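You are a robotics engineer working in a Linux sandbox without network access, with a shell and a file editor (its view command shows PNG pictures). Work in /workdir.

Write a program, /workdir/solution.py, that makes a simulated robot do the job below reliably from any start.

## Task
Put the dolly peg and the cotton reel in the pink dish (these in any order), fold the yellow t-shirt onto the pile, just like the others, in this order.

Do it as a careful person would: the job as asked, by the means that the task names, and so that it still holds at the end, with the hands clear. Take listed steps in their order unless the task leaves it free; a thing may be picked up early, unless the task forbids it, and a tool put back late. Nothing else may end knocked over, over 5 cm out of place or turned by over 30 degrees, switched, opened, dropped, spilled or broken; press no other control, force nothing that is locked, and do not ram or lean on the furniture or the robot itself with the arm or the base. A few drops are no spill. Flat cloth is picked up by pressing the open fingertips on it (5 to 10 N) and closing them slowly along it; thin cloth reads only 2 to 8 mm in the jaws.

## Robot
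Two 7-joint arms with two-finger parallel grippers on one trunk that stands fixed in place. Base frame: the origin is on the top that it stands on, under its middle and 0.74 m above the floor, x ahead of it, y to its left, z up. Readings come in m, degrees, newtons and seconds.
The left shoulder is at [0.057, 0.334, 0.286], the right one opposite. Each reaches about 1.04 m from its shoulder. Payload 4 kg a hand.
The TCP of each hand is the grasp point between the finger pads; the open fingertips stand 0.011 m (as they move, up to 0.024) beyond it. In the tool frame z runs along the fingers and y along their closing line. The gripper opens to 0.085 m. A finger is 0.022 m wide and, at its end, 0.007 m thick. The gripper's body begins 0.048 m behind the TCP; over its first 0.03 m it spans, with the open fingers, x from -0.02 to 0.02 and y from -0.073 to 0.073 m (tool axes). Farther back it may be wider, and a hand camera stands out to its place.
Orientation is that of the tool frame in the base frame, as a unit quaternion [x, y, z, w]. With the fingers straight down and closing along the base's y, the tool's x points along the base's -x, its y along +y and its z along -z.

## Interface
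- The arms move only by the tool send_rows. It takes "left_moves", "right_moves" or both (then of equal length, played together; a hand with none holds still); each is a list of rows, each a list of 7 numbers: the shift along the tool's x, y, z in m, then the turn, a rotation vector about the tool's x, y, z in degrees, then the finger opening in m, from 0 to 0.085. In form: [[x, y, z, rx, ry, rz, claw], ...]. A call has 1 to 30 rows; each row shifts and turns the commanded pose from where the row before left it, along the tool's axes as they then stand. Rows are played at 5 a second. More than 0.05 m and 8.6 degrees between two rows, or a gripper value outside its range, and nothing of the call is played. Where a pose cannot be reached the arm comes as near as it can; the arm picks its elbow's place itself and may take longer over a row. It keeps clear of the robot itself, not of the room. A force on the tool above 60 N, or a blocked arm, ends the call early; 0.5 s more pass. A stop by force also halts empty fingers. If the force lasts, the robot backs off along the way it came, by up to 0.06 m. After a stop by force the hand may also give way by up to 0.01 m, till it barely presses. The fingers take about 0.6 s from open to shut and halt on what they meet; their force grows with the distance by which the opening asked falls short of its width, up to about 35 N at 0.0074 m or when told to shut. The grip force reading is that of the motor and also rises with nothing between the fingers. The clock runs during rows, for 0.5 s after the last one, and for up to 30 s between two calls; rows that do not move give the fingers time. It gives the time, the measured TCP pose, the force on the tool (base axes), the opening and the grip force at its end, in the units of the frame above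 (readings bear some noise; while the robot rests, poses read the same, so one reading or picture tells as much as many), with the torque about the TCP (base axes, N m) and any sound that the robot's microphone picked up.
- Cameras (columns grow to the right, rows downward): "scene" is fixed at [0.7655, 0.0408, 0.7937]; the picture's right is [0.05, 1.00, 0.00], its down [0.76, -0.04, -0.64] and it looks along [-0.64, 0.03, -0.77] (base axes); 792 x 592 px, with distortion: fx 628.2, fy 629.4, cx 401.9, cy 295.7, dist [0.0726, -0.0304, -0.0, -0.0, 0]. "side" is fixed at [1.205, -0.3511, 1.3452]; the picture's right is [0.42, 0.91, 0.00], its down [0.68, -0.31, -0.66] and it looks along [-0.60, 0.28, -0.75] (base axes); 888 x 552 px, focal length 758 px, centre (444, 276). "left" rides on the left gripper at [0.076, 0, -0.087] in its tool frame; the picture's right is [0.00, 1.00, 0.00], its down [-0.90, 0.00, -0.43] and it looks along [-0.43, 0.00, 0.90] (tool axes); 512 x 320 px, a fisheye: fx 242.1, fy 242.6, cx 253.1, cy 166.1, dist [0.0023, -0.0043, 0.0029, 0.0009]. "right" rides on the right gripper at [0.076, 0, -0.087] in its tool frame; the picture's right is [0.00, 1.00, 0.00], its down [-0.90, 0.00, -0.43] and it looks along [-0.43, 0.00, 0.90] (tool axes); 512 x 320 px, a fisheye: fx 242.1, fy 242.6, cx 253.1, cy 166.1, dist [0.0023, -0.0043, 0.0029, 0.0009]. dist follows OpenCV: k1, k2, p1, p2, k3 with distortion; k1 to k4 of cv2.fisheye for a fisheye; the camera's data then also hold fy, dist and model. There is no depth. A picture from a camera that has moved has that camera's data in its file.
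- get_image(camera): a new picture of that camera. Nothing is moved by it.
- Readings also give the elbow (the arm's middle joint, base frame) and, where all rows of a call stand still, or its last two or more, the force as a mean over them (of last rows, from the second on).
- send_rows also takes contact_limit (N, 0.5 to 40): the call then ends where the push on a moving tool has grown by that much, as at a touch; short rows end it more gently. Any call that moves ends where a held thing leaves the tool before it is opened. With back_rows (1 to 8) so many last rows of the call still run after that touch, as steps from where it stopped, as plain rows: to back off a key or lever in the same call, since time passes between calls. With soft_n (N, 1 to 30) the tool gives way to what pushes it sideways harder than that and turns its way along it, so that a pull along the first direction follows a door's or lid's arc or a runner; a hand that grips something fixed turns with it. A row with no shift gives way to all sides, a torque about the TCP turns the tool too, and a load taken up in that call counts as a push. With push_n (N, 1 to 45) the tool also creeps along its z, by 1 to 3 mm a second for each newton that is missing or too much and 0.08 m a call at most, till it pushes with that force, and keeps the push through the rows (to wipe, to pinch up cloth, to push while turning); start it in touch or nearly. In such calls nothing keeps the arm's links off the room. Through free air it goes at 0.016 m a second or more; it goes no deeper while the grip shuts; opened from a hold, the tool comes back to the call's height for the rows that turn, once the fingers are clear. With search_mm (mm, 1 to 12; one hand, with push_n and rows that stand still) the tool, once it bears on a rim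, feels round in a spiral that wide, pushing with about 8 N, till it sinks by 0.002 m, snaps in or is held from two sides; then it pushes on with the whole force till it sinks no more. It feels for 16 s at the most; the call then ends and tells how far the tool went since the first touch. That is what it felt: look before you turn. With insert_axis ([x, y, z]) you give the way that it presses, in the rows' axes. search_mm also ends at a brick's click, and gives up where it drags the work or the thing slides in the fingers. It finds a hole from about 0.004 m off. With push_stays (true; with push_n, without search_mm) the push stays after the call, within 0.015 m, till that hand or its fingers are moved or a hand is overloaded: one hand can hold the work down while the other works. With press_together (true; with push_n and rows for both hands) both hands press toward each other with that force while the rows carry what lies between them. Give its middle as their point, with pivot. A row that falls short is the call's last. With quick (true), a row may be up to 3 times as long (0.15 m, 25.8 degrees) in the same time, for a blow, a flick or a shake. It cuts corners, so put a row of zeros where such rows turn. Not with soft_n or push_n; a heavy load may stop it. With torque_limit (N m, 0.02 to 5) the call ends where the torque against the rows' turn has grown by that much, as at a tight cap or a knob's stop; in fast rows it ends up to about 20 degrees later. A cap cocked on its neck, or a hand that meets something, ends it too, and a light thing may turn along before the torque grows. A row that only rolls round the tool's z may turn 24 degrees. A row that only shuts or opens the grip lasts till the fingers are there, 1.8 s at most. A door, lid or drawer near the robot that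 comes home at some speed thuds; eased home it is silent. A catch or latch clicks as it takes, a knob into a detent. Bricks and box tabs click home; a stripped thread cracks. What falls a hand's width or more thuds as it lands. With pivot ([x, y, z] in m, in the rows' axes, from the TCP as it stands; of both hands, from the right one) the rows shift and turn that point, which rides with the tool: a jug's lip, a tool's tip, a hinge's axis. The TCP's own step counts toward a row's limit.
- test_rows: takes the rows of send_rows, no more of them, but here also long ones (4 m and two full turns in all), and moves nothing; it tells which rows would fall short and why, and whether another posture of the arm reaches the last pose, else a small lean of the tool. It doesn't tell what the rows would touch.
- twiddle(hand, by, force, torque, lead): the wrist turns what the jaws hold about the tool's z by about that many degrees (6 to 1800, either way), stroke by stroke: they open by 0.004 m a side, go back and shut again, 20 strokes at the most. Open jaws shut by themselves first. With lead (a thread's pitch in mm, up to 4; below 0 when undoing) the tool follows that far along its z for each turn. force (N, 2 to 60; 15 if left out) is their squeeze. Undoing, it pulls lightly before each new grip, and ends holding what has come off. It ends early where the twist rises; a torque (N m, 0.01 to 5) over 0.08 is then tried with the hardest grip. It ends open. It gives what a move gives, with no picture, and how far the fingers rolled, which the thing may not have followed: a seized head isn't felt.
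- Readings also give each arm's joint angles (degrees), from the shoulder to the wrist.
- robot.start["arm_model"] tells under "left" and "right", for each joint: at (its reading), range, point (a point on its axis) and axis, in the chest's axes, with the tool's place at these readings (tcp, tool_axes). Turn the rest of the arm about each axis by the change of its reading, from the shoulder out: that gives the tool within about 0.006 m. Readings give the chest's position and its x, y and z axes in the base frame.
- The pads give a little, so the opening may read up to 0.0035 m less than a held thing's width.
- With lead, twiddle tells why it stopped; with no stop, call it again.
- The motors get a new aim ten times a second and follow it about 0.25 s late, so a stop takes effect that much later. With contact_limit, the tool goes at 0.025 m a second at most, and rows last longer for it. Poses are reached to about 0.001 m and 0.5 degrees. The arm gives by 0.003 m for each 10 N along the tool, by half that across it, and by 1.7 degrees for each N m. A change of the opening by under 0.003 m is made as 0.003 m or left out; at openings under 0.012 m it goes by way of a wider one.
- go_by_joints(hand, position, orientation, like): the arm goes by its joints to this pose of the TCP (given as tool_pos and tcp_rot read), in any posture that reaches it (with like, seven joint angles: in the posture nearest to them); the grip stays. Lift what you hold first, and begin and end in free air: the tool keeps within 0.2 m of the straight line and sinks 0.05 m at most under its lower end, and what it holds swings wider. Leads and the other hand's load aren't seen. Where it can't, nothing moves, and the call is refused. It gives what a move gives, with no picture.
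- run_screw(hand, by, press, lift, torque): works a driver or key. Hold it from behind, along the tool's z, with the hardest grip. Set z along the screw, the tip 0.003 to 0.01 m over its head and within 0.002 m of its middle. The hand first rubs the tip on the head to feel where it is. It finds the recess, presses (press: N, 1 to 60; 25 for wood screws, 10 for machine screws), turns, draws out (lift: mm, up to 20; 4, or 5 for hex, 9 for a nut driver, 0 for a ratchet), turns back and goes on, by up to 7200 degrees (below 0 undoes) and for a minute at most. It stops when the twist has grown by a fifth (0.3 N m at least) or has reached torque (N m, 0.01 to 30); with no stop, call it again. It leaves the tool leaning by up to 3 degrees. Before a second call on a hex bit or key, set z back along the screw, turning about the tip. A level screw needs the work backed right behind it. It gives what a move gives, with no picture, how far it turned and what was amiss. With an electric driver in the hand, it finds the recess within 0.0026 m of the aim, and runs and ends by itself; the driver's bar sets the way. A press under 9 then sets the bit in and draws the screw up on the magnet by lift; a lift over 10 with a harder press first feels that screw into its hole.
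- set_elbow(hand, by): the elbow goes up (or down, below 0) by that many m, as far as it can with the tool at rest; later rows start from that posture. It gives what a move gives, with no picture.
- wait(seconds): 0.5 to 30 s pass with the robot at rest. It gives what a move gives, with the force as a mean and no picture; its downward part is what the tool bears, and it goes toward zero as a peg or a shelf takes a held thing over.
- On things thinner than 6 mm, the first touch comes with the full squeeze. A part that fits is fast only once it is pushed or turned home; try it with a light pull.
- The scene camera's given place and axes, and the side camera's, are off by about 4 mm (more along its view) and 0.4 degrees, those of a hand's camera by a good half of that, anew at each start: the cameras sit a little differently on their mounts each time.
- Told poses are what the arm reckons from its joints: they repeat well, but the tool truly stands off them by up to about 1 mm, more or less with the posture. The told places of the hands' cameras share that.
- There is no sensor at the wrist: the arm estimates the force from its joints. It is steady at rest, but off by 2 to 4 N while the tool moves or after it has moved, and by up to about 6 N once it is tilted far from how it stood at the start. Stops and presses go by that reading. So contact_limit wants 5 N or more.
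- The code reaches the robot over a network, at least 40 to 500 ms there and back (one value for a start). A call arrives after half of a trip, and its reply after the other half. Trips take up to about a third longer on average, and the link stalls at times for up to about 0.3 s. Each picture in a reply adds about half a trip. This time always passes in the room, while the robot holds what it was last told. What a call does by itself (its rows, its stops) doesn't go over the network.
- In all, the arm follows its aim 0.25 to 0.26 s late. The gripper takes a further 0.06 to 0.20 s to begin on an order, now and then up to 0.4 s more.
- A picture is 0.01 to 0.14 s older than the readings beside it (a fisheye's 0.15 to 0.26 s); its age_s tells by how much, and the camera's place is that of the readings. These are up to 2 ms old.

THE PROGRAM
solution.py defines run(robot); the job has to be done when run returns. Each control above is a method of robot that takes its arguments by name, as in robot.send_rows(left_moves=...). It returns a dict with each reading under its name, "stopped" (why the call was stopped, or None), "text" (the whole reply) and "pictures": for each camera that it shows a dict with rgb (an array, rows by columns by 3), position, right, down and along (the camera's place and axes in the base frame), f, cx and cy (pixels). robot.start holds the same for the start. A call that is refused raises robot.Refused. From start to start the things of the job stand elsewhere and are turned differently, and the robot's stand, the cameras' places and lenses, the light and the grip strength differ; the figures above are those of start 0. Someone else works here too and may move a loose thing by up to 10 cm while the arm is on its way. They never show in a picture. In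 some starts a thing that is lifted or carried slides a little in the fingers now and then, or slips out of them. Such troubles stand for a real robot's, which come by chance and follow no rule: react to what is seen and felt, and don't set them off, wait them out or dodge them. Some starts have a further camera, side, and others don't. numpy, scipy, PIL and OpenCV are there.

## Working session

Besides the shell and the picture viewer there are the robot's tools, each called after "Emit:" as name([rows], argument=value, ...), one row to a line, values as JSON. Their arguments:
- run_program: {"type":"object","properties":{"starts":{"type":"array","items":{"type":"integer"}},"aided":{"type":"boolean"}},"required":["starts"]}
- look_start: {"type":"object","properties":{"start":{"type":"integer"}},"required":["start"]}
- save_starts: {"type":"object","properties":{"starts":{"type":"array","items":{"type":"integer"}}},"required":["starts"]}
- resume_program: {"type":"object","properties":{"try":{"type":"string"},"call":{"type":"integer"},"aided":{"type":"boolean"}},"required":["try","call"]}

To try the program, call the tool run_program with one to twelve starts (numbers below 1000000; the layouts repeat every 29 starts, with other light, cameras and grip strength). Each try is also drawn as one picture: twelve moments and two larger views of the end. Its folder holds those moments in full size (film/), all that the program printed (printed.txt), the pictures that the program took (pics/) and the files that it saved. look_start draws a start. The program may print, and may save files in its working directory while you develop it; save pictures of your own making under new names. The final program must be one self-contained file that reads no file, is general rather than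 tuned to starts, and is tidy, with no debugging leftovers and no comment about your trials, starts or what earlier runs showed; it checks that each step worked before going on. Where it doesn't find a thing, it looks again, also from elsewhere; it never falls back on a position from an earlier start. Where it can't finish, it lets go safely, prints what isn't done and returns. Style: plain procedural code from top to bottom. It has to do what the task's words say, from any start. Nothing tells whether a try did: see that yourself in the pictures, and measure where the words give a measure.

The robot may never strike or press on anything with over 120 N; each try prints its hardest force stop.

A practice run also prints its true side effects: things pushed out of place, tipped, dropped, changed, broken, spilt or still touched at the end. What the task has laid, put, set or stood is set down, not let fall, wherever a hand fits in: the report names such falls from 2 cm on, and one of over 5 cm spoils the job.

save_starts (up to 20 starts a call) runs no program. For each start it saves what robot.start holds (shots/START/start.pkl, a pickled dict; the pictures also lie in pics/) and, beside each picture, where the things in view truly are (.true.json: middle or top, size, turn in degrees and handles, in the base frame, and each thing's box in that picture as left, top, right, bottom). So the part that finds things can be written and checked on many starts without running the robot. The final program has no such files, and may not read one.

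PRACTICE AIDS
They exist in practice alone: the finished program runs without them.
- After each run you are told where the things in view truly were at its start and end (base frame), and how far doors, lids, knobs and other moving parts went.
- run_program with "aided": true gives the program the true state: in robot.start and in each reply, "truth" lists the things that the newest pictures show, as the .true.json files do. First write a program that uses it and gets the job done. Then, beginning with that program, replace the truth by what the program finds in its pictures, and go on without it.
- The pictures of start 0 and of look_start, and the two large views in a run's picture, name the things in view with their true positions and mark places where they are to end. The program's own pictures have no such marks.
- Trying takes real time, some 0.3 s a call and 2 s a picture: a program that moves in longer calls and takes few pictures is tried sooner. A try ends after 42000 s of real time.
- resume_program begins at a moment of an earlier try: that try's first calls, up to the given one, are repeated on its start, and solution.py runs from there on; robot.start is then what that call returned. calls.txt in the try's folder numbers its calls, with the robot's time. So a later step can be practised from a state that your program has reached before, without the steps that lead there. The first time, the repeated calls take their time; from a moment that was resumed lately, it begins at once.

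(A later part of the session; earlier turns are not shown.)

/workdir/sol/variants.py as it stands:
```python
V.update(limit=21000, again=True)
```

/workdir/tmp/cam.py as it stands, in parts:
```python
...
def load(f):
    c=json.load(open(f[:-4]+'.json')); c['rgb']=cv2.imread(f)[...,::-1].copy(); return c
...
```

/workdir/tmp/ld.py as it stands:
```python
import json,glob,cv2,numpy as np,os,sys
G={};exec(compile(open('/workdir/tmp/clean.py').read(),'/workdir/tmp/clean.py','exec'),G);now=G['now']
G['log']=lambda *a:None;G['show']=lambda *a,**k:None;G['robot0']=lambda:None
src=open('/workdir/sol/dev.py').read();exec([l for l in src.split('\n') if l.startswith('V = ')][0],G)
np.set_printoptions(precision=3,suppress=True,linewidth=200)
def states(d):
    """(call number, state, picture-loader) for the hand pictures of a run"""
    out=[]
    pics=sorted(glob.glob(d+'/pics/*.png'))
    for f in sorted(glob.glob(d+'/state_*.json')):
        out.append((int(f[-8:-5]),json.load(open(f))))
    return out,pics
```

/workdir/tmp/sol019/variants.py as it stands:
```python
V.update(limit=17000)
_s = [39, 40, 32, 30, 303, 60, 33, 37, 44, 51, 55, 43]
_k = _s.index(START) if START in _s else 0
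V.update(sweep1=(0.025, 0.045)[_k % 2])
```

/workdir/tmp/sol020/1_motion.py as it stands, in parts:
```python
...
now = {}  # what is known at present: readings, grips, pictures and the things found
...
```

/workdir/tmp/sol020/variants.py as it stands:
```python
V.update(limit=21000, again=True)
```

```bash
cd /workdir/tmp; python hem2.py $(cd ../runs; ls -d 019_start*); cat ../runs/019_start33/solution.py | grep -n '^V = \|^V.update'; grep -h 'hem spots' ../runs/019_start*/log.txt; echo; grep -h 'hem spots' ../runs/020_start*/log.txt
```

```text
19/30  T S 190 409 P 174 216 2L-Ls  23 hem  40  52 neck   3 spots  24  23 c1.10 lean 26 23 P5.9/3.3 c4.0/2.6 L0 c4.0/2.6 c3.6/2.6 
19/303 T S 152 408 P 155 215 2L-Ls  22 hem  29  83 neck  11 spots  38  30 c0.54 lean 34 16 P4.7/6.2 c4.3/4.7 L0 c3.9/4.7 c3.9/4.7 
19/32  T S 170 411 P 183 205 2L-Ls  -1 hem   8  23 neck   1 spots  30  30 c1.09 lean 41 23 P9.0/8.3 c7.7/7.0 L0 c6.7/6.7 c6.4/6.7 
19/33  T S 184 418 P 193 206 2L-Ls  -6 hem  58  42 neck   2 spots  28  29 c2.40 lean 26 10 P4.7/4.7 c4.7/4.4 L0 c4.7/4.4 c4.4/3.9 c4.4/3.9 
19/37  T S 162 405 P 162 220 2L-Ls  35 hem  28  38 neck  -2 spots  23  22 c0.59 lean 26 34 P6.7/4.1 c5.9/4.1 L97 c5.2/3.7 c5.2/3.7 
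19/39  T S 154 401 P 157 213 2L-Ls  25 hem  48  42 neck  -2 spots  24  22 c0.38 lean 11 26 P6.4/6.8 c4.0/6.0 L0 c4.0/5.2 c4.0/5.2 
19/43  T S 182 414 P 184 212 2L-Ls  10 hem  34  52 neck   2 spots  37  27 c0.91 lean 34 34 P5.9/7.2 c5.2/6.5 L0 c4.9/4.3 c4.3/4.3 
19/51  T S 180 410 P 182 212 2L-Ls  14 hem  36  52 neck  -1 spots  31  25 c0.85 lean 41 16 P3.3/5.9 c2.9/4.8 L0 c2.4/4.8 c2.4/4.8 
19/55  T S 160 404 P 160 204 2L-Ls   4 hem  45  34 neck   3 spots  31  21 c0.73 lean 34 26 P4.4/4.0 c3.6/3.6 L0 c2.7/3.6 c2.7/3.6 
19/60  T S 180 416 P 183 211 2L-Ls   6 hem  38  31 neck  -3 spots  30  27 c0.84 lean 34 34 P7.6/7.6 c6.3/6.7 L0 c4.8/5.3 c4.8/5.3 c4.8/5.3 
1511:V = dict(aside=0.15, notch=0.02, tee=0.85, sleeve=(0.204, 0.085), swing=True, hem=(0.115, 0.41), far=(0.211, 0.118), whole=0.89, wide=0.208, fill=0.84, sweep1=0.025, sweep2=0.05, sweep3=0.05, hemin=0.017, hemspan=0.072, short=0.065, grips=((0.027, 0.02, 27, 0.18), (0.022, 0.017, 35, 0.22), (0.024, 0.02, 10, 0.12)), left=0.15, back=-0.01, endz=0.02, off=0.025, limit=40000)
hem spots [-0.078  0.189  0.083  0.179] pull 0.08
hem spots [-0.034  0.185  0.052  0.182] pull 0
hem spots [-0.069  0.191  0.071  0.183] pull 0.03
hem spots [-0.079  0.189  0.076  0.189] pull 0.26000000000000006
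hem spots [-0.064  0.186  0.054  0.18 ] pull 0.26000000000000006
hem spots [-0.06   0.179  0.054  0.179] pull 0.2700000000000001
hem spots [-0.064  0.188  0.07   0.184] pull 0.07
hem spots [-0.068  0.179  0.066  0.184] pull 0.02
hem spots [-0.066  0.177  0.05   0.185] pull 0.060000000000000005
hem spots [-0.075  0.184  0.071  0.192] pull 0.25000000000000006

hem spots [-0.066  0.183  0.058  0.177] pull 0.07
hem spots [-0.059  0.179  0.069  0.188] pull 0.08
hem spots [-0.057  0.186  0.063  0.188] pull 0.02
hem spots [-0.068  0.176  0.06   0.191] pull 0.25000000000000006
hem spots [-0.054  0.183  0.062  0.181] pull 0.060000000000000005
hem spots [-0.07   0.191  0.076  0.177] pull 0.08
hem spots [-0.064  0.184  0.06   0.181] pull 0.060000000000000005
hem spots [-0.073  0.187  0.074  0.178] pull 0.2800000000000001
hem spots [-0.057  0.185  0.065  0.179] pull 0.060000000000000005
hem spots [-0.071  0.189  0.065  0.184] pull 0.3200000000000001
hem spots [-0.07   0.195  0.074  0.179] pull 0.3200000000000001
hem spots [-0.067  0.187  0.065  0.183] pull 0.08
hem spots [-0.062  0.189  0.062  0.185] pull 0.08
hem spots [-0.055  0.188  0.052  0.184] pull 0.060000000000000005
```

```bash
cd /workdir/tmp; cat ld.py; cat fin.py | head -50; ls ../runs/020_start65/pics | head -100 | tr '\n' ' '; grep -n "find_pile" ../runs/020_start65/log.txt | head
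```

```text
import json,glob,cv2,numpy as np,os,sys
G={};exec(compile(open('/workdir/tmp/clean.py').read(),'/workdir/tmp/clean.py','exec'),G);now=G['now']
G['log']=lambda *a:None;G['show']=lambda *a,**k:None;G['robot0']=lambda:None
src=open('/workdir/sol/dev.py').read();exec([l for l in src.split('\n') if l.startswith('V = ')][0],G)
np.set_printoptions(precision=3,suppress=True,linewidth=200)
def states(d):
    """(call number, state, picture-loader) for the hand pictures of a run"""
    out=[]
    pics=sorted(glob.glob(d+'/pics/*.png'))
    for f in sorted(glob.glob(d+'/state_*.json')):
        out.append((int(f[-8:-5]),json.load(open(f))))
    return out,pics
import glob,sys,subprocess,re
# fin.py batch size starts which : first 'end' (or k-th) pictures
b=sys.argv[1];args=[]
for n in sys.argv[3].split(','):
    shows=[l.split()[1:3] for l in open(f'/workdir/runs/{b}_start{n}/log.txt') if l.startswith('SHOW')]
    vs=[]
    for w in sys.argv[4].split(','):
        t=w.endswith('*');w=w.rstrip('*');tag,k=w.split(':')
        idx=[i+1 for i,s in enumerate(shows) if s[0]==tag and (tag!='end' or s[1] not in('spread','brush'))] if tag not in('spread','brush') else [i+1 for i,s in enumerate(shows) if s[1]==tag]
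        if idx and -len(idx)<=int(k)<len(idx): vs.append(str(idx[int(k)])+('t' if t else ''))
    if vs: args.append(n+':'+','.join(vs))
subprocess.run(['python','cams.py',b,sys.argv[2],*args],stdout=subprocess.DEVNULL)
000_left.json 000_left.png 000_right.json 000_right.png 000_scene.json 000_scene.png 000_side.json 000_side.png 006_left.json 006_left.png 007_right.json 007_right.png 010_left.json 010_left.png 011_right.json 011_right.png 015_right.json 015_right.png 017_right.json 017_right.png 020_right.json 020_right.png 022_right.json 022_right.png 029_right.json 029_right.png 037_right.json 037_right.png 039_right.json 039_right.png 041_right.json 041_right.png 044_right.json 044_right.png 046_right.json 046_right.png 053_right.json 053_right.png 062_right.json 062_right.png 066_left.json 066_left.png 068_left.json 068_left.png 071_left.json 071_left.png 075_right.json 075_right.png 086_right.json 086_right.png 090_left.json 090_left.png 092_left.json 092_left.png 101_right.json 101_right.png 114_right.json 114_right.png 124_left.json 124_left.png 137_left.json 137_left.png 147_left.json 147_left.png 156_right.json 156_right.png 167_right.json 167_right.png 176_left.json 176_left.png 183_right.json 183_right.png 192_left.json 192_left.png 206_left.json 206_left.png 217_left.json 217_left.png 229_left.json 229_left.png 239_left.json 239_left.png 252_left.json 252_left.png 263_left.json 263_left.png 272_left.json 272_left.png 276_scene.json 276_scene.png 281_left.json 281_left.png 284_left.json 284_left.png 288_left.json 288_left.png 289_right.json 289_right.png 290_scene.json 290_scene.png 96:51 t=0.0 real=367 take_picture/look_at/find/find_pile {'camera': 'left'}
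605:235 t=0.0 real=14857 take_picture/look_at/find/find_pile {'camera': 'left'}
```

```bash
cd /workdir/tmp; cat > pz.py <<'E'
from ld import *
tiles=[]
for run,pic,st in (('020_start65','066_left','051'),('020_start65','272_left',None)):
    d='/workdir/runs/'+run
    j=json.load(open(f'{d}/pics/{pic}.json'));rgb=cv2.imread(f'{d}/pics/{pic}.png')[...,::-1].copy()
    s=json.load(open(f'{d}/state_{st or "235"}.json'))
    print(s['who'],j.keys(),j['position'],s['poses']['left'])
    P=dict(j);P['rgb']=rgb;P['hidden']=np.zeros(rgb.shape[:2],'u1')
    now['table']=(np.full(2,-9),np.full(2,9))
    T=[t for t in s['truth'] if 'teal' in t['name']][0];print(T)
    fr=(np.array(T['centre'][:2]),np.radians(T['yaw']+90))
    for z in (0.042,0.031):
        v=G['from_above'](P,fr[0],0.17,z,0.0007);im=v['rgb'][...,::-1].copy()
        for sz,c in (((0.189,0.229),(0,0,255)),((0.176,0.217),(255,255,255))):
            o=G['place'](fr,G['rectangle'](sz));cv2.polylines(im,[((o-v['xy'][0,0])/v['cell'])[:,::-1].astype('i4')],True,c,1)
        tiles.append(im[:484,:484])
cv2.imwrite('o.png',np.vstack([np.hstack(tiles[:2]),np.hstack(tiles[2:])]))
E
python pz.py
```

```text
take_picture/look_at/find/find_pile dict_keys(['position', 'right', 'down', 'along', 'f', 'cx', 'cy', 'fy', 'dist', 'model', 'age_s']) [0.4102, 0.3988, 0.4115] [0.33439512753364947, 0.4019031446201288, 0.30060038396582706, -0.017999514023618324, 0.0039636683730531475, -0.004035662349556636]
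{'name': 'folded teal t-shirt', 'centre': [0.316, 0.405, 0.031], 'size': [0.189, 0.229, 0.021], 'yaw': 83.0, 'tilt': 0, 'foot_top_z': [0.021, 0.042]}
take_picture/look_at/find/find_pile dict_keys(['position', 'right', 'down', 'along', 'f', 'cx', 'cy', 'fy', 'dist', 'model', 'age_s']) [0.4192, -0.0112, 0.4898] [0.3316555718995587, 0.4013564358762314, 0.30090086397667265, -0.005999982000097326, -0.006017909731495986, -0.005981910271487038]
{'name': 'folded teal t-shirt', 'centre': [0.316, 0.405, 0.031], 'size': [0.189, 0.229, 0.021], 'yaw': 83.0, 'tilt': 0, 'foot_top_z': [0.021, 0.042]}
```

View /workdir/tmp/o.png

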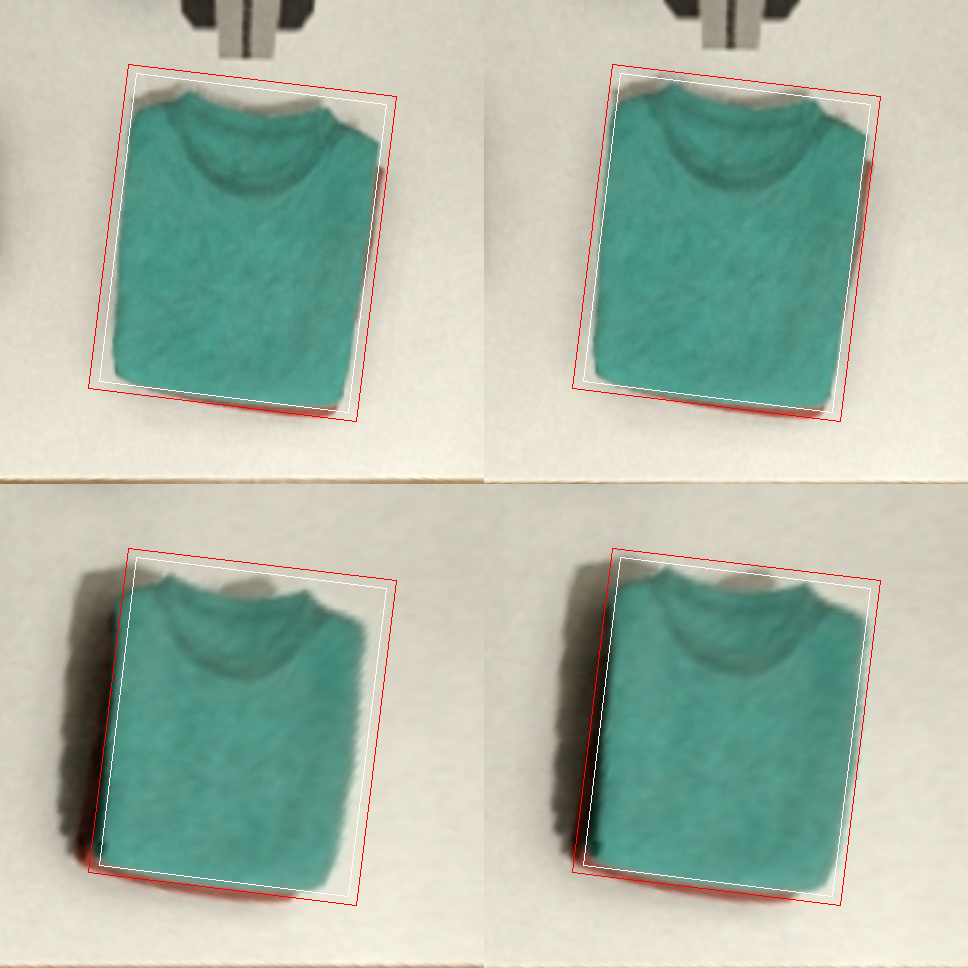

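```bash
cd /workdir/runs; n=$(grep -n AGAIN 020_start63/log.txt | head -1 | cut -d: -f1); sed -n "$((n-62)),$((n+12))p" 020_start63/log.txt | cut -c1-210
```

```text
      r [0.2919, -0.0484, 0.026] F[-0.5, -2.4, 10.4] o0.0 g17.9 q[41, 37, -13, 121, 20, 24, 0]
111 t=260.2 real=2149 press_and_shut/pinch_corner/draw_out {'right_moves': 17}
      r [0.2901, -0.0385, 0.0262] F[0.3, -1.4, -1.0] o0.04 g0.0 q[58, 36, 10, 121, -14, 23, -78]
112 t=267.2 real=2344 press_and_shut/pinch_corner/draw_out {'right_moves': 4, 'push_n': 8}
      r [0.2914, -0.0378, 0.0263] F[0.6, -2.9, 7.8] o0.0048 g6.8 q[58, 36, 10, 121, -14, 23, -78]
113 t=274.5 real=2528 carry/draw_out/spread {'left_moves': 30, 'right_moves': 30}
      l [0.3421, 0.2095, 0.2305] F[0.3, -1.1, -0.5] o0.0024 g21.9 q[17, 4, -6, 118, 0, 56, 107]
      r [0.3418, -0.1689, 0.2263] F[1.5, -2.2, -1.8] o0.0043 g5.9 q[54, 7, 28, 116, -4, 57, -66]
114 t=276.7 real=2589 carry/draw_out/spread {'left_moves': 6, 'right_moves': 6}
      l [0.1576, 0.2034, 0.0408] F[1.2, -1.3, -0.4] o0.0024 g22.3 q[40, 35, -9, 136, 4, 34, 79]
      r [0.1543, -0.1644, 0.0424] F[1.8, -1.8, -1.8] o0.0043 g5.7 q[69, 32, 16, 137, -19, 32, -77]
115 t=278.2 real=2626 let_go/put_down/fold_sides {'left_moves': 1, 'right_moves': 1}
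      l [0.1585, 0.203, 0.0418] F[0.8, -0.1, -0.5] o0.0304 g0.1 q[40, 35, -9, 136, 4, 34, 79]
      r [0.155, -0.1643, 0.0429] F[1.2, -1.7, -2.6] o0.0304 g0.1 q[69, 32, 16, 137, -19, 32, -77]
116 t=280.0 real=2659 let_go/put_down/fold_sides {'left_moves': 3, 'right_moves': 3}
      l [0.1726, 0.1909, 0.1514] F[-0.4, -1.5, -1.7] o0.0304 g0.1 q[36, 18, -13, 127, 0, 60, 81]
      r [0.1635, -0.1543, 0.1525] F[0.4, -2.0, -0.8] o0.0304 g0.0 q[75, 14, 23, 128, -8, 57, -88]
117 t=285.4 real=2676 travel/look_over/fold_sides {'left_moves': 18, 'right_moves': 18}
      l [0.32, 0.022, 0.4214] F[-0.6, -0.8, -0.5] o0.0 g16.2 q[53, 13, 5, 71, -1, 97, -55]
      r [0.4614, -0.338, 0.3844] F[0.1, -3.5, -1.5] o0.0 g18.0 q[32, 14, 44, 80, -10, 91, 8]
118 t=287.9 real=2686 stand_up/travel/look_over/fold_sides {'hand': 'right'}
      r [0.4612, -0.3398, 0.3838] F[-0.5, -2.8, -2.5] o0.0 g17.5 q[11, 12, 16, 79, -3, 90, 0]
119 t=0.0 real=2689 take_picture/look_over/fold_sides/fold_shirt {'camera': 'left'}
SHOW side 1 0.77 0.07 0.306 {'centre': [0.262, 0.011, 0.008], 'own_corners': [[0.24, -0.089, 0.013], [0.136, -0.187, 0.002], [0.469, -0.109, 0.012], [0.148, 0.222, 0.014]], 'neck': [0.383, 0.134, 0.002], 'lies_
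SHOW side -1 0.42 0.99 0.338 {'centre': [0.262, 0.011, 0.008], 'own_corners': [[0.24, -0.089, 0.013], [0.136, -0.187, 0.002], [0.469, -0.109, 0.012], [0.148, 0.222, 0.014]], 'neck': [0.383, 0.134, 0.002], 'lies
pair 0.14 left [ 0.445 -0.102  0.008  0.628  0.     0.   ] -> [0.256 0.145 0.018 1.571] right [ 0.149 -0.176  0.008  0.628 -0.282 -0.205] -> [ 0.167 -0.18   0.018  1.571]
grips [0.204 0.085 0.115 0.41 ] goal (array([0.232, 0.23 ]), -1.5707963267948966) spots [ 0.445 -0.102  0.149 -0.176]
120 t=293.0 real=2719 press_and_shut/pinch/lay_flat {'left_moves': 12, 'right_moves': 12}
      l [0.4462, -0.1022, 0.0325] F[0.2, 0.2, -0.2] o0.04 g0.1 q[53, 53, 9, 77, -9, 50, -78]
      r [0.1559, -0.1709, 0.0337] F[1.0, -1.5, -1.1] o0.04 g0.0 q[43, 34, -10, 137, 1, 28, -17]
121 t=301.3 real=3023 press_and_shut/pinch/lay_flat {'left_moves': 4, 'right_moves': 4, 'push_n': 8}
      l [0.448, -0.1034, 0.0263] F[-0.3, 1.1, 7.9] o0.0028 g6.1 q[53, 53, 9, 77, -9, 50, -78]
      r [0.1535, -0.1724, 0.0286] F[1.2, 0.5, 7.9] o0.0043 g21.9 q[43, 35, -10, 138, 1, 26, -17]
122 t=309.2 real=3316 carry/lay_flat/spread {'left_moves': 30, 'right_moves': 30}
      l [0.2646, 0.1451, 0.4398] F[-0.3, -0.6, -1.1] o0.0024 g5.4 q[61, -6, 16, 88, 3, 97, -135]
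      r [0.2621, -0.1797, 0.3525] F[-0.6, 0.3, -0.1] o0.0041 g21.9 q[29, -10, -6, 107, -1, 81, 55]
123 t=312.1 real=3420 carry/lay_flat/spread {'left_moves': 10, 'right_moves': 10}
      l [0.5891, 0.1457, 0.3241] F[0.0, -1.9, -0.5] o0.0024 g6.0 q[34, 35, 30, 58, -16, 89, -98]
      r [0.5896, -0.1798, 0.2338] F[1.4, 1.2, -0.6] o0.0041 g22.3 q[18, 35, 6, 72, -5, 72, 78]
124 t=316.3 real=3563 carry/lay_flat/spread {'left_moves': 15, 'right_moves': 15}
      l [0.0337, 0.1359, 0.0415] F[1.3, -1.3, -1.5] o0.0028 g6.0 q[80, 34, 5, 136, -29, 34, -138]
      r [0.1221, -0.1741, 0.0432] F[1.0, -0.8, -0.6] o0.0041 g21.7 q[53, 33, -6, 138, -5, 31, 35]
125 t=320.0 real=3683 carry/lay_down/lay_flat {'left_moves': 10, 'right_moves': 10}
      l [0.2572, 0.1434, 0.0414] F[-1.1, -0.8, 0.3] o0.0024 g5.5 q[48, 30, 11, 135, -22, 21, -108]
      r [0.1705, -0.1734, 0.0406] F[-0.8, -0.9, -0.9] o0.0041 g21.6 q[56, 32, 0, 136, 2, 29, 32]
SHOW down {'centre': [0.253, 0.001, 0.006], 'own_corners': [[0.341, -0.225, 0.002], [0.169, -0.195, 0.006], [0.255, 0.156, 0.014], [0.473, 0.066, 0.007]], 'neck': [0.246, 0.191, 0.002], 'lies_open': 0.7, 'top_z
126 t=321.6 real=3723 let_go/lay_down/lay_flat {'left_moves': 1, 'right_moves': 1}
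      l [0.2572, 0.1434, 0.0414] F[-1.0, -0.3, 0.1] o0.0304 g0.0 q[48, 30, 11, 135, -22, 21, -108]
      r [0.1703, -0.1732, 0.0399] F[-1.1, -1.2, -0.6] o0.03 g0.0 q[56, 32, 0, 136, 2, 29, 32]
127 t=324.1 real=3778 let_go/lay_down/lay_flat {'left_moves': 4, 'right_moves': 4}
      l [0.3007, 0.1432, 0.1508] F[-0.1, 0.8, -1.1] o0.0304 g0.1 q[51, 16, 20, 122, -10, 48, -115]
      r [0.2173, -0.1626, 0.1498] F[1.6, -2.0, -2.6] o0.03 g0.0 q[52, 17, 2, 124, 3, 57, 38]
128 t=327.8 real=3873 travel/look_over/fold_sides {'left_moves': 13, 'right_moves': 13}
      l [0.3196, 0.0229, 0.4221] F[-0.9, 0.2, -1.0] o0.002 g21.8 q[53, 12, 5, 71, -1, 96, -55]
      r [0.46, -0.3419, 0.3832] F[0.4, -1.6, -3.0] o0.0 g17.5 q[21, 12, 30, 80, -6, 90, 4]
129 t=329.8 real=3911 stand_up/travel/look_over/fold_sides {'hand': 'right'}
      r [0.4595, -0.3403, 0.3843] F[1.6, -1.1, -1.8] o0.0 g16.6 q[9, 12, 14, 79, -3, 90, 0]
130 t=0.0 real=3921 take_picture/look_over/fold_sides/fold_shirt {'camera': 'left'}
131 t=334.3 real=4008 travel/look_over/fold_sides {'right_moves': 10, 'left_moves': 10}
      l [0.4613, 0.338, 0.3849] F[-1.9, -0.3, -1.7] o0.002 g21.9 q[16, 12, 22, 79, -4, 90, 2]
      r [0.2253, -0.0057, 0.4204] F[0.5, -1.9, -0.7] o0.0 g17.5 q[48, 8, -18, 78, 3, 95, -58]
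132 t=0.0 real=4017 take_picture/look_over/fold_sides/fold_shirt {'camera': 'right'}
AGAIN
133 t=341.0 real=4173 carry/put_down/fold_shirt {'left_moves': 21}
      l [0.1534, 0.2161, 0.0519] F[0.4, -1.0, -0.2] o0.002 g21.9 q[36, 33, -3, 138, -7, 35, -37]
134 t=342.5 real=4219 let_go/put_down/fold_shirt {'left_moves': 1}
      l [0.1533, 0.2161, 0.0518] F[0.3, -1.0, -0.1] o0.03 g0.1 q[36, 33, -3, 138, -7, 35, -37]
135 t=344.8 real=4261 let_go/put_down/fold_shirt {'left_moves': 3}
      l [0.1699, 0.2065, 0.1614] F[0.7, -0.9, -0.7] o0.03 g0.1 q[36, 16, -2, 128, -5, 62, -39]
136 t=348.4 real=4273 travel/rest/fold_shirt {'left_moves': 9, 'right_moves': 9}
      l [0.4595, 0.2579, 0.3847] F[-0.2, -0.2, -0.4] o0.0 g18.0 q[16, 12, 8, 78, -2, 90, -8]
      r [0.4597, -0.2601, 0.383] F[0.5, -2.0, -0.7] o0.0 g17.0 q[13, 12, 5, 78, -1, 89, -8]
137 t=0.0 real=4276 take_picture/fold_shirt {'camera': 'left'}
138 t=0.0 real=4280 take_picture/fold_shirt {'camera': 'right'}
139 t=352.4 real=4290 travel/look_at/find {'left_moves': 4}
```

```bash
cd /workdir/runs; grep -v "^      [lr] " 020_start67/log.txt | cut -c1-170 | head -70; cat 020_start67/calls.txt | head -50 | cut -c1-100
```

```text
1 t=8.3 real=24 stand_up/survey {'hand': 'right'}
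2 t=16.5 real=48 stand_up/survey {'hand': 'left'}
3 t=17.9 real=53 survey {'left_moves': 1, 'right_moves': 1}
4 t=0.0 real=55 take_picture/survey {'camera': 'left'}
5 t=0.0 real=58 take_picture/survey {'camera': 'right'}
6 t=21.3 real=69 survey {'left_moves': 5, 'right_moves': 5}
7 t=0.0 real=71 take_picture/survey {'camera': 'left'}
8 t=0.0 real=73 take_picture/survey {'camera': 'right'}
9 t=24.7 real=85 travel/rest/survey {'left_moves': 5, 'right_moves': 5}
table (array([-0.216, -0.546]), array([0.494, 0.85 ])) (array([-0.236, -0.566]), array([0.744, 0.88 ]))
10 t=28.3 real=100 travel/look_at/find {'right_moves': 8}
11 t=0.0 real=103 take_picture/look_at/find/find_dish {'camera': 'right'}
near dish ((array([ 0.251, -0.106]), np.float64(1.6231562043547265)), np.float64(0.9511316872427984))
contents 0.0
12 t=31.9 real=116 travel/rest/find {'right_moves': 8}
13 t=34.0 real=125 travel/look_at/find {'left_moves': 7}
14 t=0.0 real=128 take_picture/look_at/find/put_in_dish {'camera': 'left'}
near reel ((array([0.414, 0.032]), np.float64(1.5707963267948966)), np.float64(0.759998779296875))
15 t=37.3 real=140 travel/rest/take_small {'left_moves': 7}
16 t=40.0 real=149 take_small/put_in_dish {'right_moves': 9}
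17 t=0.0 real=152 take_picture/take_small/put_in_dish {'camera': 'right'}
18 t=41.4 real=156 take_small/put_in_dish {'right_moves': 2}
19 t=0.0 real=158 take_picture/take_small/put_in_dish {'camera': 'right'}
20 t=44.6 real=169 travel/rest/put_in_dish {'right_moves': 10}
21 t=0.0 real=170 take_picture/put_in_dish {'camera': 'left'}
22 t=0.0 real=173 take_picture/put_in_dish {'camera': 'right'}
23 t=48.3 real=185 travel/look_at/find_dish {'right_moves': 8}
24 t=0.0 real=187 take_picture/look_at/find_dish/put_in_dish {'camera': 'right'}
contents 0.0
25 t=51.1 real=197 travel/look_at/find {'right_moves': 4}
26 t=0.0 real=199 take_picture/look_at/find/put_in_dish {'camera': 'right'}
near reel ((array([ 0.411, -0.048]), np.float64(1.5707963267948966)), np.float64(0.7599989318847657))
27 t=53.6 real=206 take_small/put_in_dish {'right_moves': 3}
28 t=0.0 real=208 take_picture/take_small/put_in_dish {'camera': 'right'}
29 t=56.2 real=215 travel/rest/put_in_dish {'right_moves': 8}
30 t=0.0 real=218 take_picture/put_in_dish {'camera': 'left'}
31 t=0.0 real=220 take_picture/put_in_dish {'camera': 'right'}
32 t=59.4 real=229 travel/look_at/find_dish {'right_moves': 8}
33 t=0.0 real=231 take_picture/look_at/find_dish/put_in_dish {'camera': 'right'}
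contents 0.0
34 t=62.1 real=241 travel/look_at/find {'right_moves': 4}
35 t=0.0 real=244 take_picture/look_at/find/put_in_dish {'camera': 'right'}
36 t=65.3 real=253 travel/rest/find {'right_moves': 7}
37 t=68.2 real=263 travel/look_at/find {'left_moves': 7}
38 t=0.0 real=265 take_picture/look_at/find/put_in_dish {'camera': 'left'}
39 t=71.3 real=275 travel/rest/find {'left_moves': 7}
40 t=73.8 real=283 travel/look_at/find {'right_moves': 5}
41 t=0.0 real=285 take_picture/look_at/find/put_in_dish {'camera': 'right'}
42 t=76.4 real=293 travel/look_at/find {'right_moves': 4}
43 t=0.0 real=294 take_picture/look_at/find/put_in_dish {'camera': 'right'}
near reel ((array([ 0.411, -0.048]), np.float64(1.5707963267948966)), np.float64(0.7599989318847657))
44 t=78.2 real=300 take_small/put_in_dish {'right_moves': 3}
45 t=0.0 real=302 take_picture/take_small/put_in_dish {'camera': 'right'}
46 t=81.0 real=310 travel/rest/put_in_dish {'right_moves': 8}
47 t=0.0 real=312 take_picture/put_in_dish {'camera': 'left'}
48 t=0.0 real=314 take_picture/put_in_dish {'camera': 'right'}
49 t=84.7 real=325 travel/look_at/find_dish {'right_moves': 8}
50 t=86.5 real=330 stand_up/travel/look_at/find_dish {'hand': 'right'}
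51 t=0.0 real=332 take_picture/look_at/find_dish/put_in_dish {'camera': 'right'}
contents 0.0
52 t=89.2 real=340 travel/look_at/find {'right_moves': 4}
53 t=0.0 real=342 take_picture/look_at/find/put_in_dish {'camera': 'right'}
54 t=91.8 real=350 travel/rest/find {'right_moves': 7}
55 t=94.6 real=361 travel/look_at/find {'left_moves': 7}
56 t=0.0 real=362 take_picture/look_at/find/put_in_dish {'camera': 'left'}
57 t=97.2 real=371 travel/rest/find {'left_moves': 7}
58 t=99.7 real=380 travel/look_at/find {'right_moves': 5}
59 t=0.0 real=381 take_picture/look_at/find/put_in_dish {'camera': 'right'}
60 t=101.5 real=387 travel/look_at/find {'right_moves': 4}
61 t=0.0 real=388 take_picture/look_at/find/put_in_dish {'camera': 'right'}
1 8.3 s go_by_joints
2 16.5 s go_by_joints
3 17.9 s send_rows
4 18.1 s get_image
5 18.4 s get_image
6 21.3 s send_rows
7 21.5 s get_image
8 21.8 s get_image
9 24.7 s send_rows
10 28.3 s send_rows
11 28.5 s get_image
12 31.9 s send_rows
13 34.0 s send_rows
14 34.2 s get_image
15 37.3 s send_rows
16 40.0 s send_rows
17 40.1 s get_image
18 41.4 s send_rows
19 41.6 s get_image
20 44.6 s send_rows
21 44.8 s get_image
22 45.1 s get_image
23 48.3 s send_rows
24 48.5 s get_image
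25 51.1 s send_rows
26 51.3 s get_image
27 53.6 s send_rows
28 53.8 s get_image
29 56.2 s send_rows
30 56.4 s get_image
31 56.7 s get_image
32 59.4 s send_rows
33 59.5 s get_image
34 62.1 s send_rows
35 62.3 s get_image
36 65.3 s send_rows
37 68.2 s send_rows
38 68.4 s get_image
39 71.3 s send_rows
40 73.8 s send_rows
41 74.0 s get_image
42 76.4 s send_rows
43 76.6 s get_image
44 78.2 s send_rows
45 78.5 s get_image
46 81.0 s send_rows
47 81.2 s get_image
48 81.5 s get_image
49 84.7 s send_rows
50 86.5 s go_by_joints
```

```bash
cd /workdir/tmp; cat > r67.py <<'E'
from ld import *
d='/workdir/runs/020_start67'
pics=sorted(p for p in glob.glob(d+'/pics/*_*.json') if not p.split('/')[-1].startswith('000'))
sts=sorted(glob.glob(d+'/state_*.json'))
def load(k):
    j=json.load(open(pics[k]));s=json.load(open(sts[k]));hand=pics[k].split('_')[-1][:-5]
    j['rgb']=cv2.imread(pics[k][:-4]+'png')[...,::-1].copy()
    for h in ('left','right'): now[h]=np.array(s['poses'][h])
    now['reply']={h+'_opening':s['open'][h] for h in ('left','right')};now['gain']={h:np.array(g) for h,g in s['gain'].items()};now['table']=tuple(np.array(s['table']))
    class R:
        def get_image(self,camera): return {'pictures':{hand:j}}
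    return G['take_picture'](R(),hand),s
if __name__=='__main__':
    tiles=[]
    for k in range(len(sts)):
        n=int(sts[k][-8:-5])
        if n in (17,19,26,28,35,43,45,53):
            P,s=load(k);T={t['name']:t for t in s['truth']}
            print(n,[(x,T[x]['centre'],T[x]['yaw'],T[x]['tilt']) for x in ('cotton reel','dolly peg') if x in T])
            c=np.array([0.40,-0.06])
            print('    ',[G['spot'](P,nm,c,0.2,cell) for nm in ('reel','peg') for cell in (0.002,0.001)])
            v=G['from_above'](P,c,0.12,0.015,0.0008);tiles.append(v['rgb'][:300,:300,::-1])
    cv2.imwrite('o.png',np.vstack([np.hstack(tiles[:4]),np.hstack(tiles[4:8])]))
E
python r67.py
```

```text
17 [('cotton reel', [0.417, 0.034, 0.021], -26.0, 0), ('dolly peg', [0.377, -0.073, 0.008], 111.0, 0)]
     [((array([0.414, 0.037]), np.float64(3.141592653589793)), np.float64(0.7601130873016096)), ((array([0.413, 0.037]), np.float64(0.7854048213001735)), np.float64(0.7932775730381767)), ((array([ 0.378, -0.072]), np.float64(1.9295647055456802)), np.float64(0.704622688293457)), ((array([ 0.378, -0.072]), np.float64(1.929574492662686)), np.float64(0.8205092239379883))]
19 [('cotton reel', [0.415, -0.022, 0.021], -26.0, 0), ('dolly peg', [0.377, -0.073, 0.008], 111.0, 0)]
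     [None, None, None, None]
26 [('cotton reel', [0.415, -0.05, 0.021], -22.0, 0), ('dolly peg', [0.377, -0.073, 0.008], 111.0, 0)]
     [None, ((array([ 0.412, -0.048]), np.float64(1.5707963267948966)), np.float64(0.780001220703125)), ((array([ 0.378, -0.072]), np.float64(1.9513020921531794)), np.float64(0.7907199096679688)), ((array([ 0.378, -0.072]), np.float64(1.9678811354662769)), np.float64(0.8945647811889649))]
28 [('cotton reel', [0.415, -0.05, 0.021], -22.0, 0), ('dolly peg', [0.377, -0.073, 0.008], 111.0, 0)]
     [None, None, None, None]
35 [('cotton reel', [0.415, -0.05, 0.021], -22.0, 0), ('dolly peg', [0.377, -0.073, 0.008], 111.0, 0)]
     [None, ((array([ 0.411, -0.048]), np.float64(3.141592653589793)), np.float64(0.7999913024902343)), None, ((array([ 0.378, -0.071]), np.float64(1.9631410083315584)), np.float64(0.901950454711914))]
43 [('cotton reel', [0.415, -0.05, 0.021], -22.0, 0), ('dolly peg', [0.377, -0.073, 0.008], 111.0, 0)]
     [((array([ 0.412, -0.048]), np.float64(3.141592653589793)), np.float64(0.759998779296875)), ((array([ 0.412, -0.048]), np.float64(3.141592653589793)), np.float64(0.7999913024902343)), ((array([ 0.378, -0.072]), np.float64(1.9832075609606556)), np.float64(0.7866600036621094)), ((array([ 0.378, -0.072]), np.float64(1.9693240694343954)), np.float64(0.9091999053955078))]
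45 [('cotton reel', [0.415, -0.05, 0.021], -22.0, 0), ('dolly peg', [0.377, -0.073, 0.008], 111.0, 0)]
     [None, None, None, None]
53 [('cotton reel', [0.415, -0.05, 0.021], -22.0, 0), ('dolly peg', [0.377, -0.073, 0.008], 111.0, 0)]
     [None, ((array([ 0.412, -0.048]), np.float64(1.5707963267948966)), np.float64(0.780001220703125)), None, ((array([ 0.377, -0.071]), np.float64(1.941693440229687)), np.float64(0.9015873336791992))]
```

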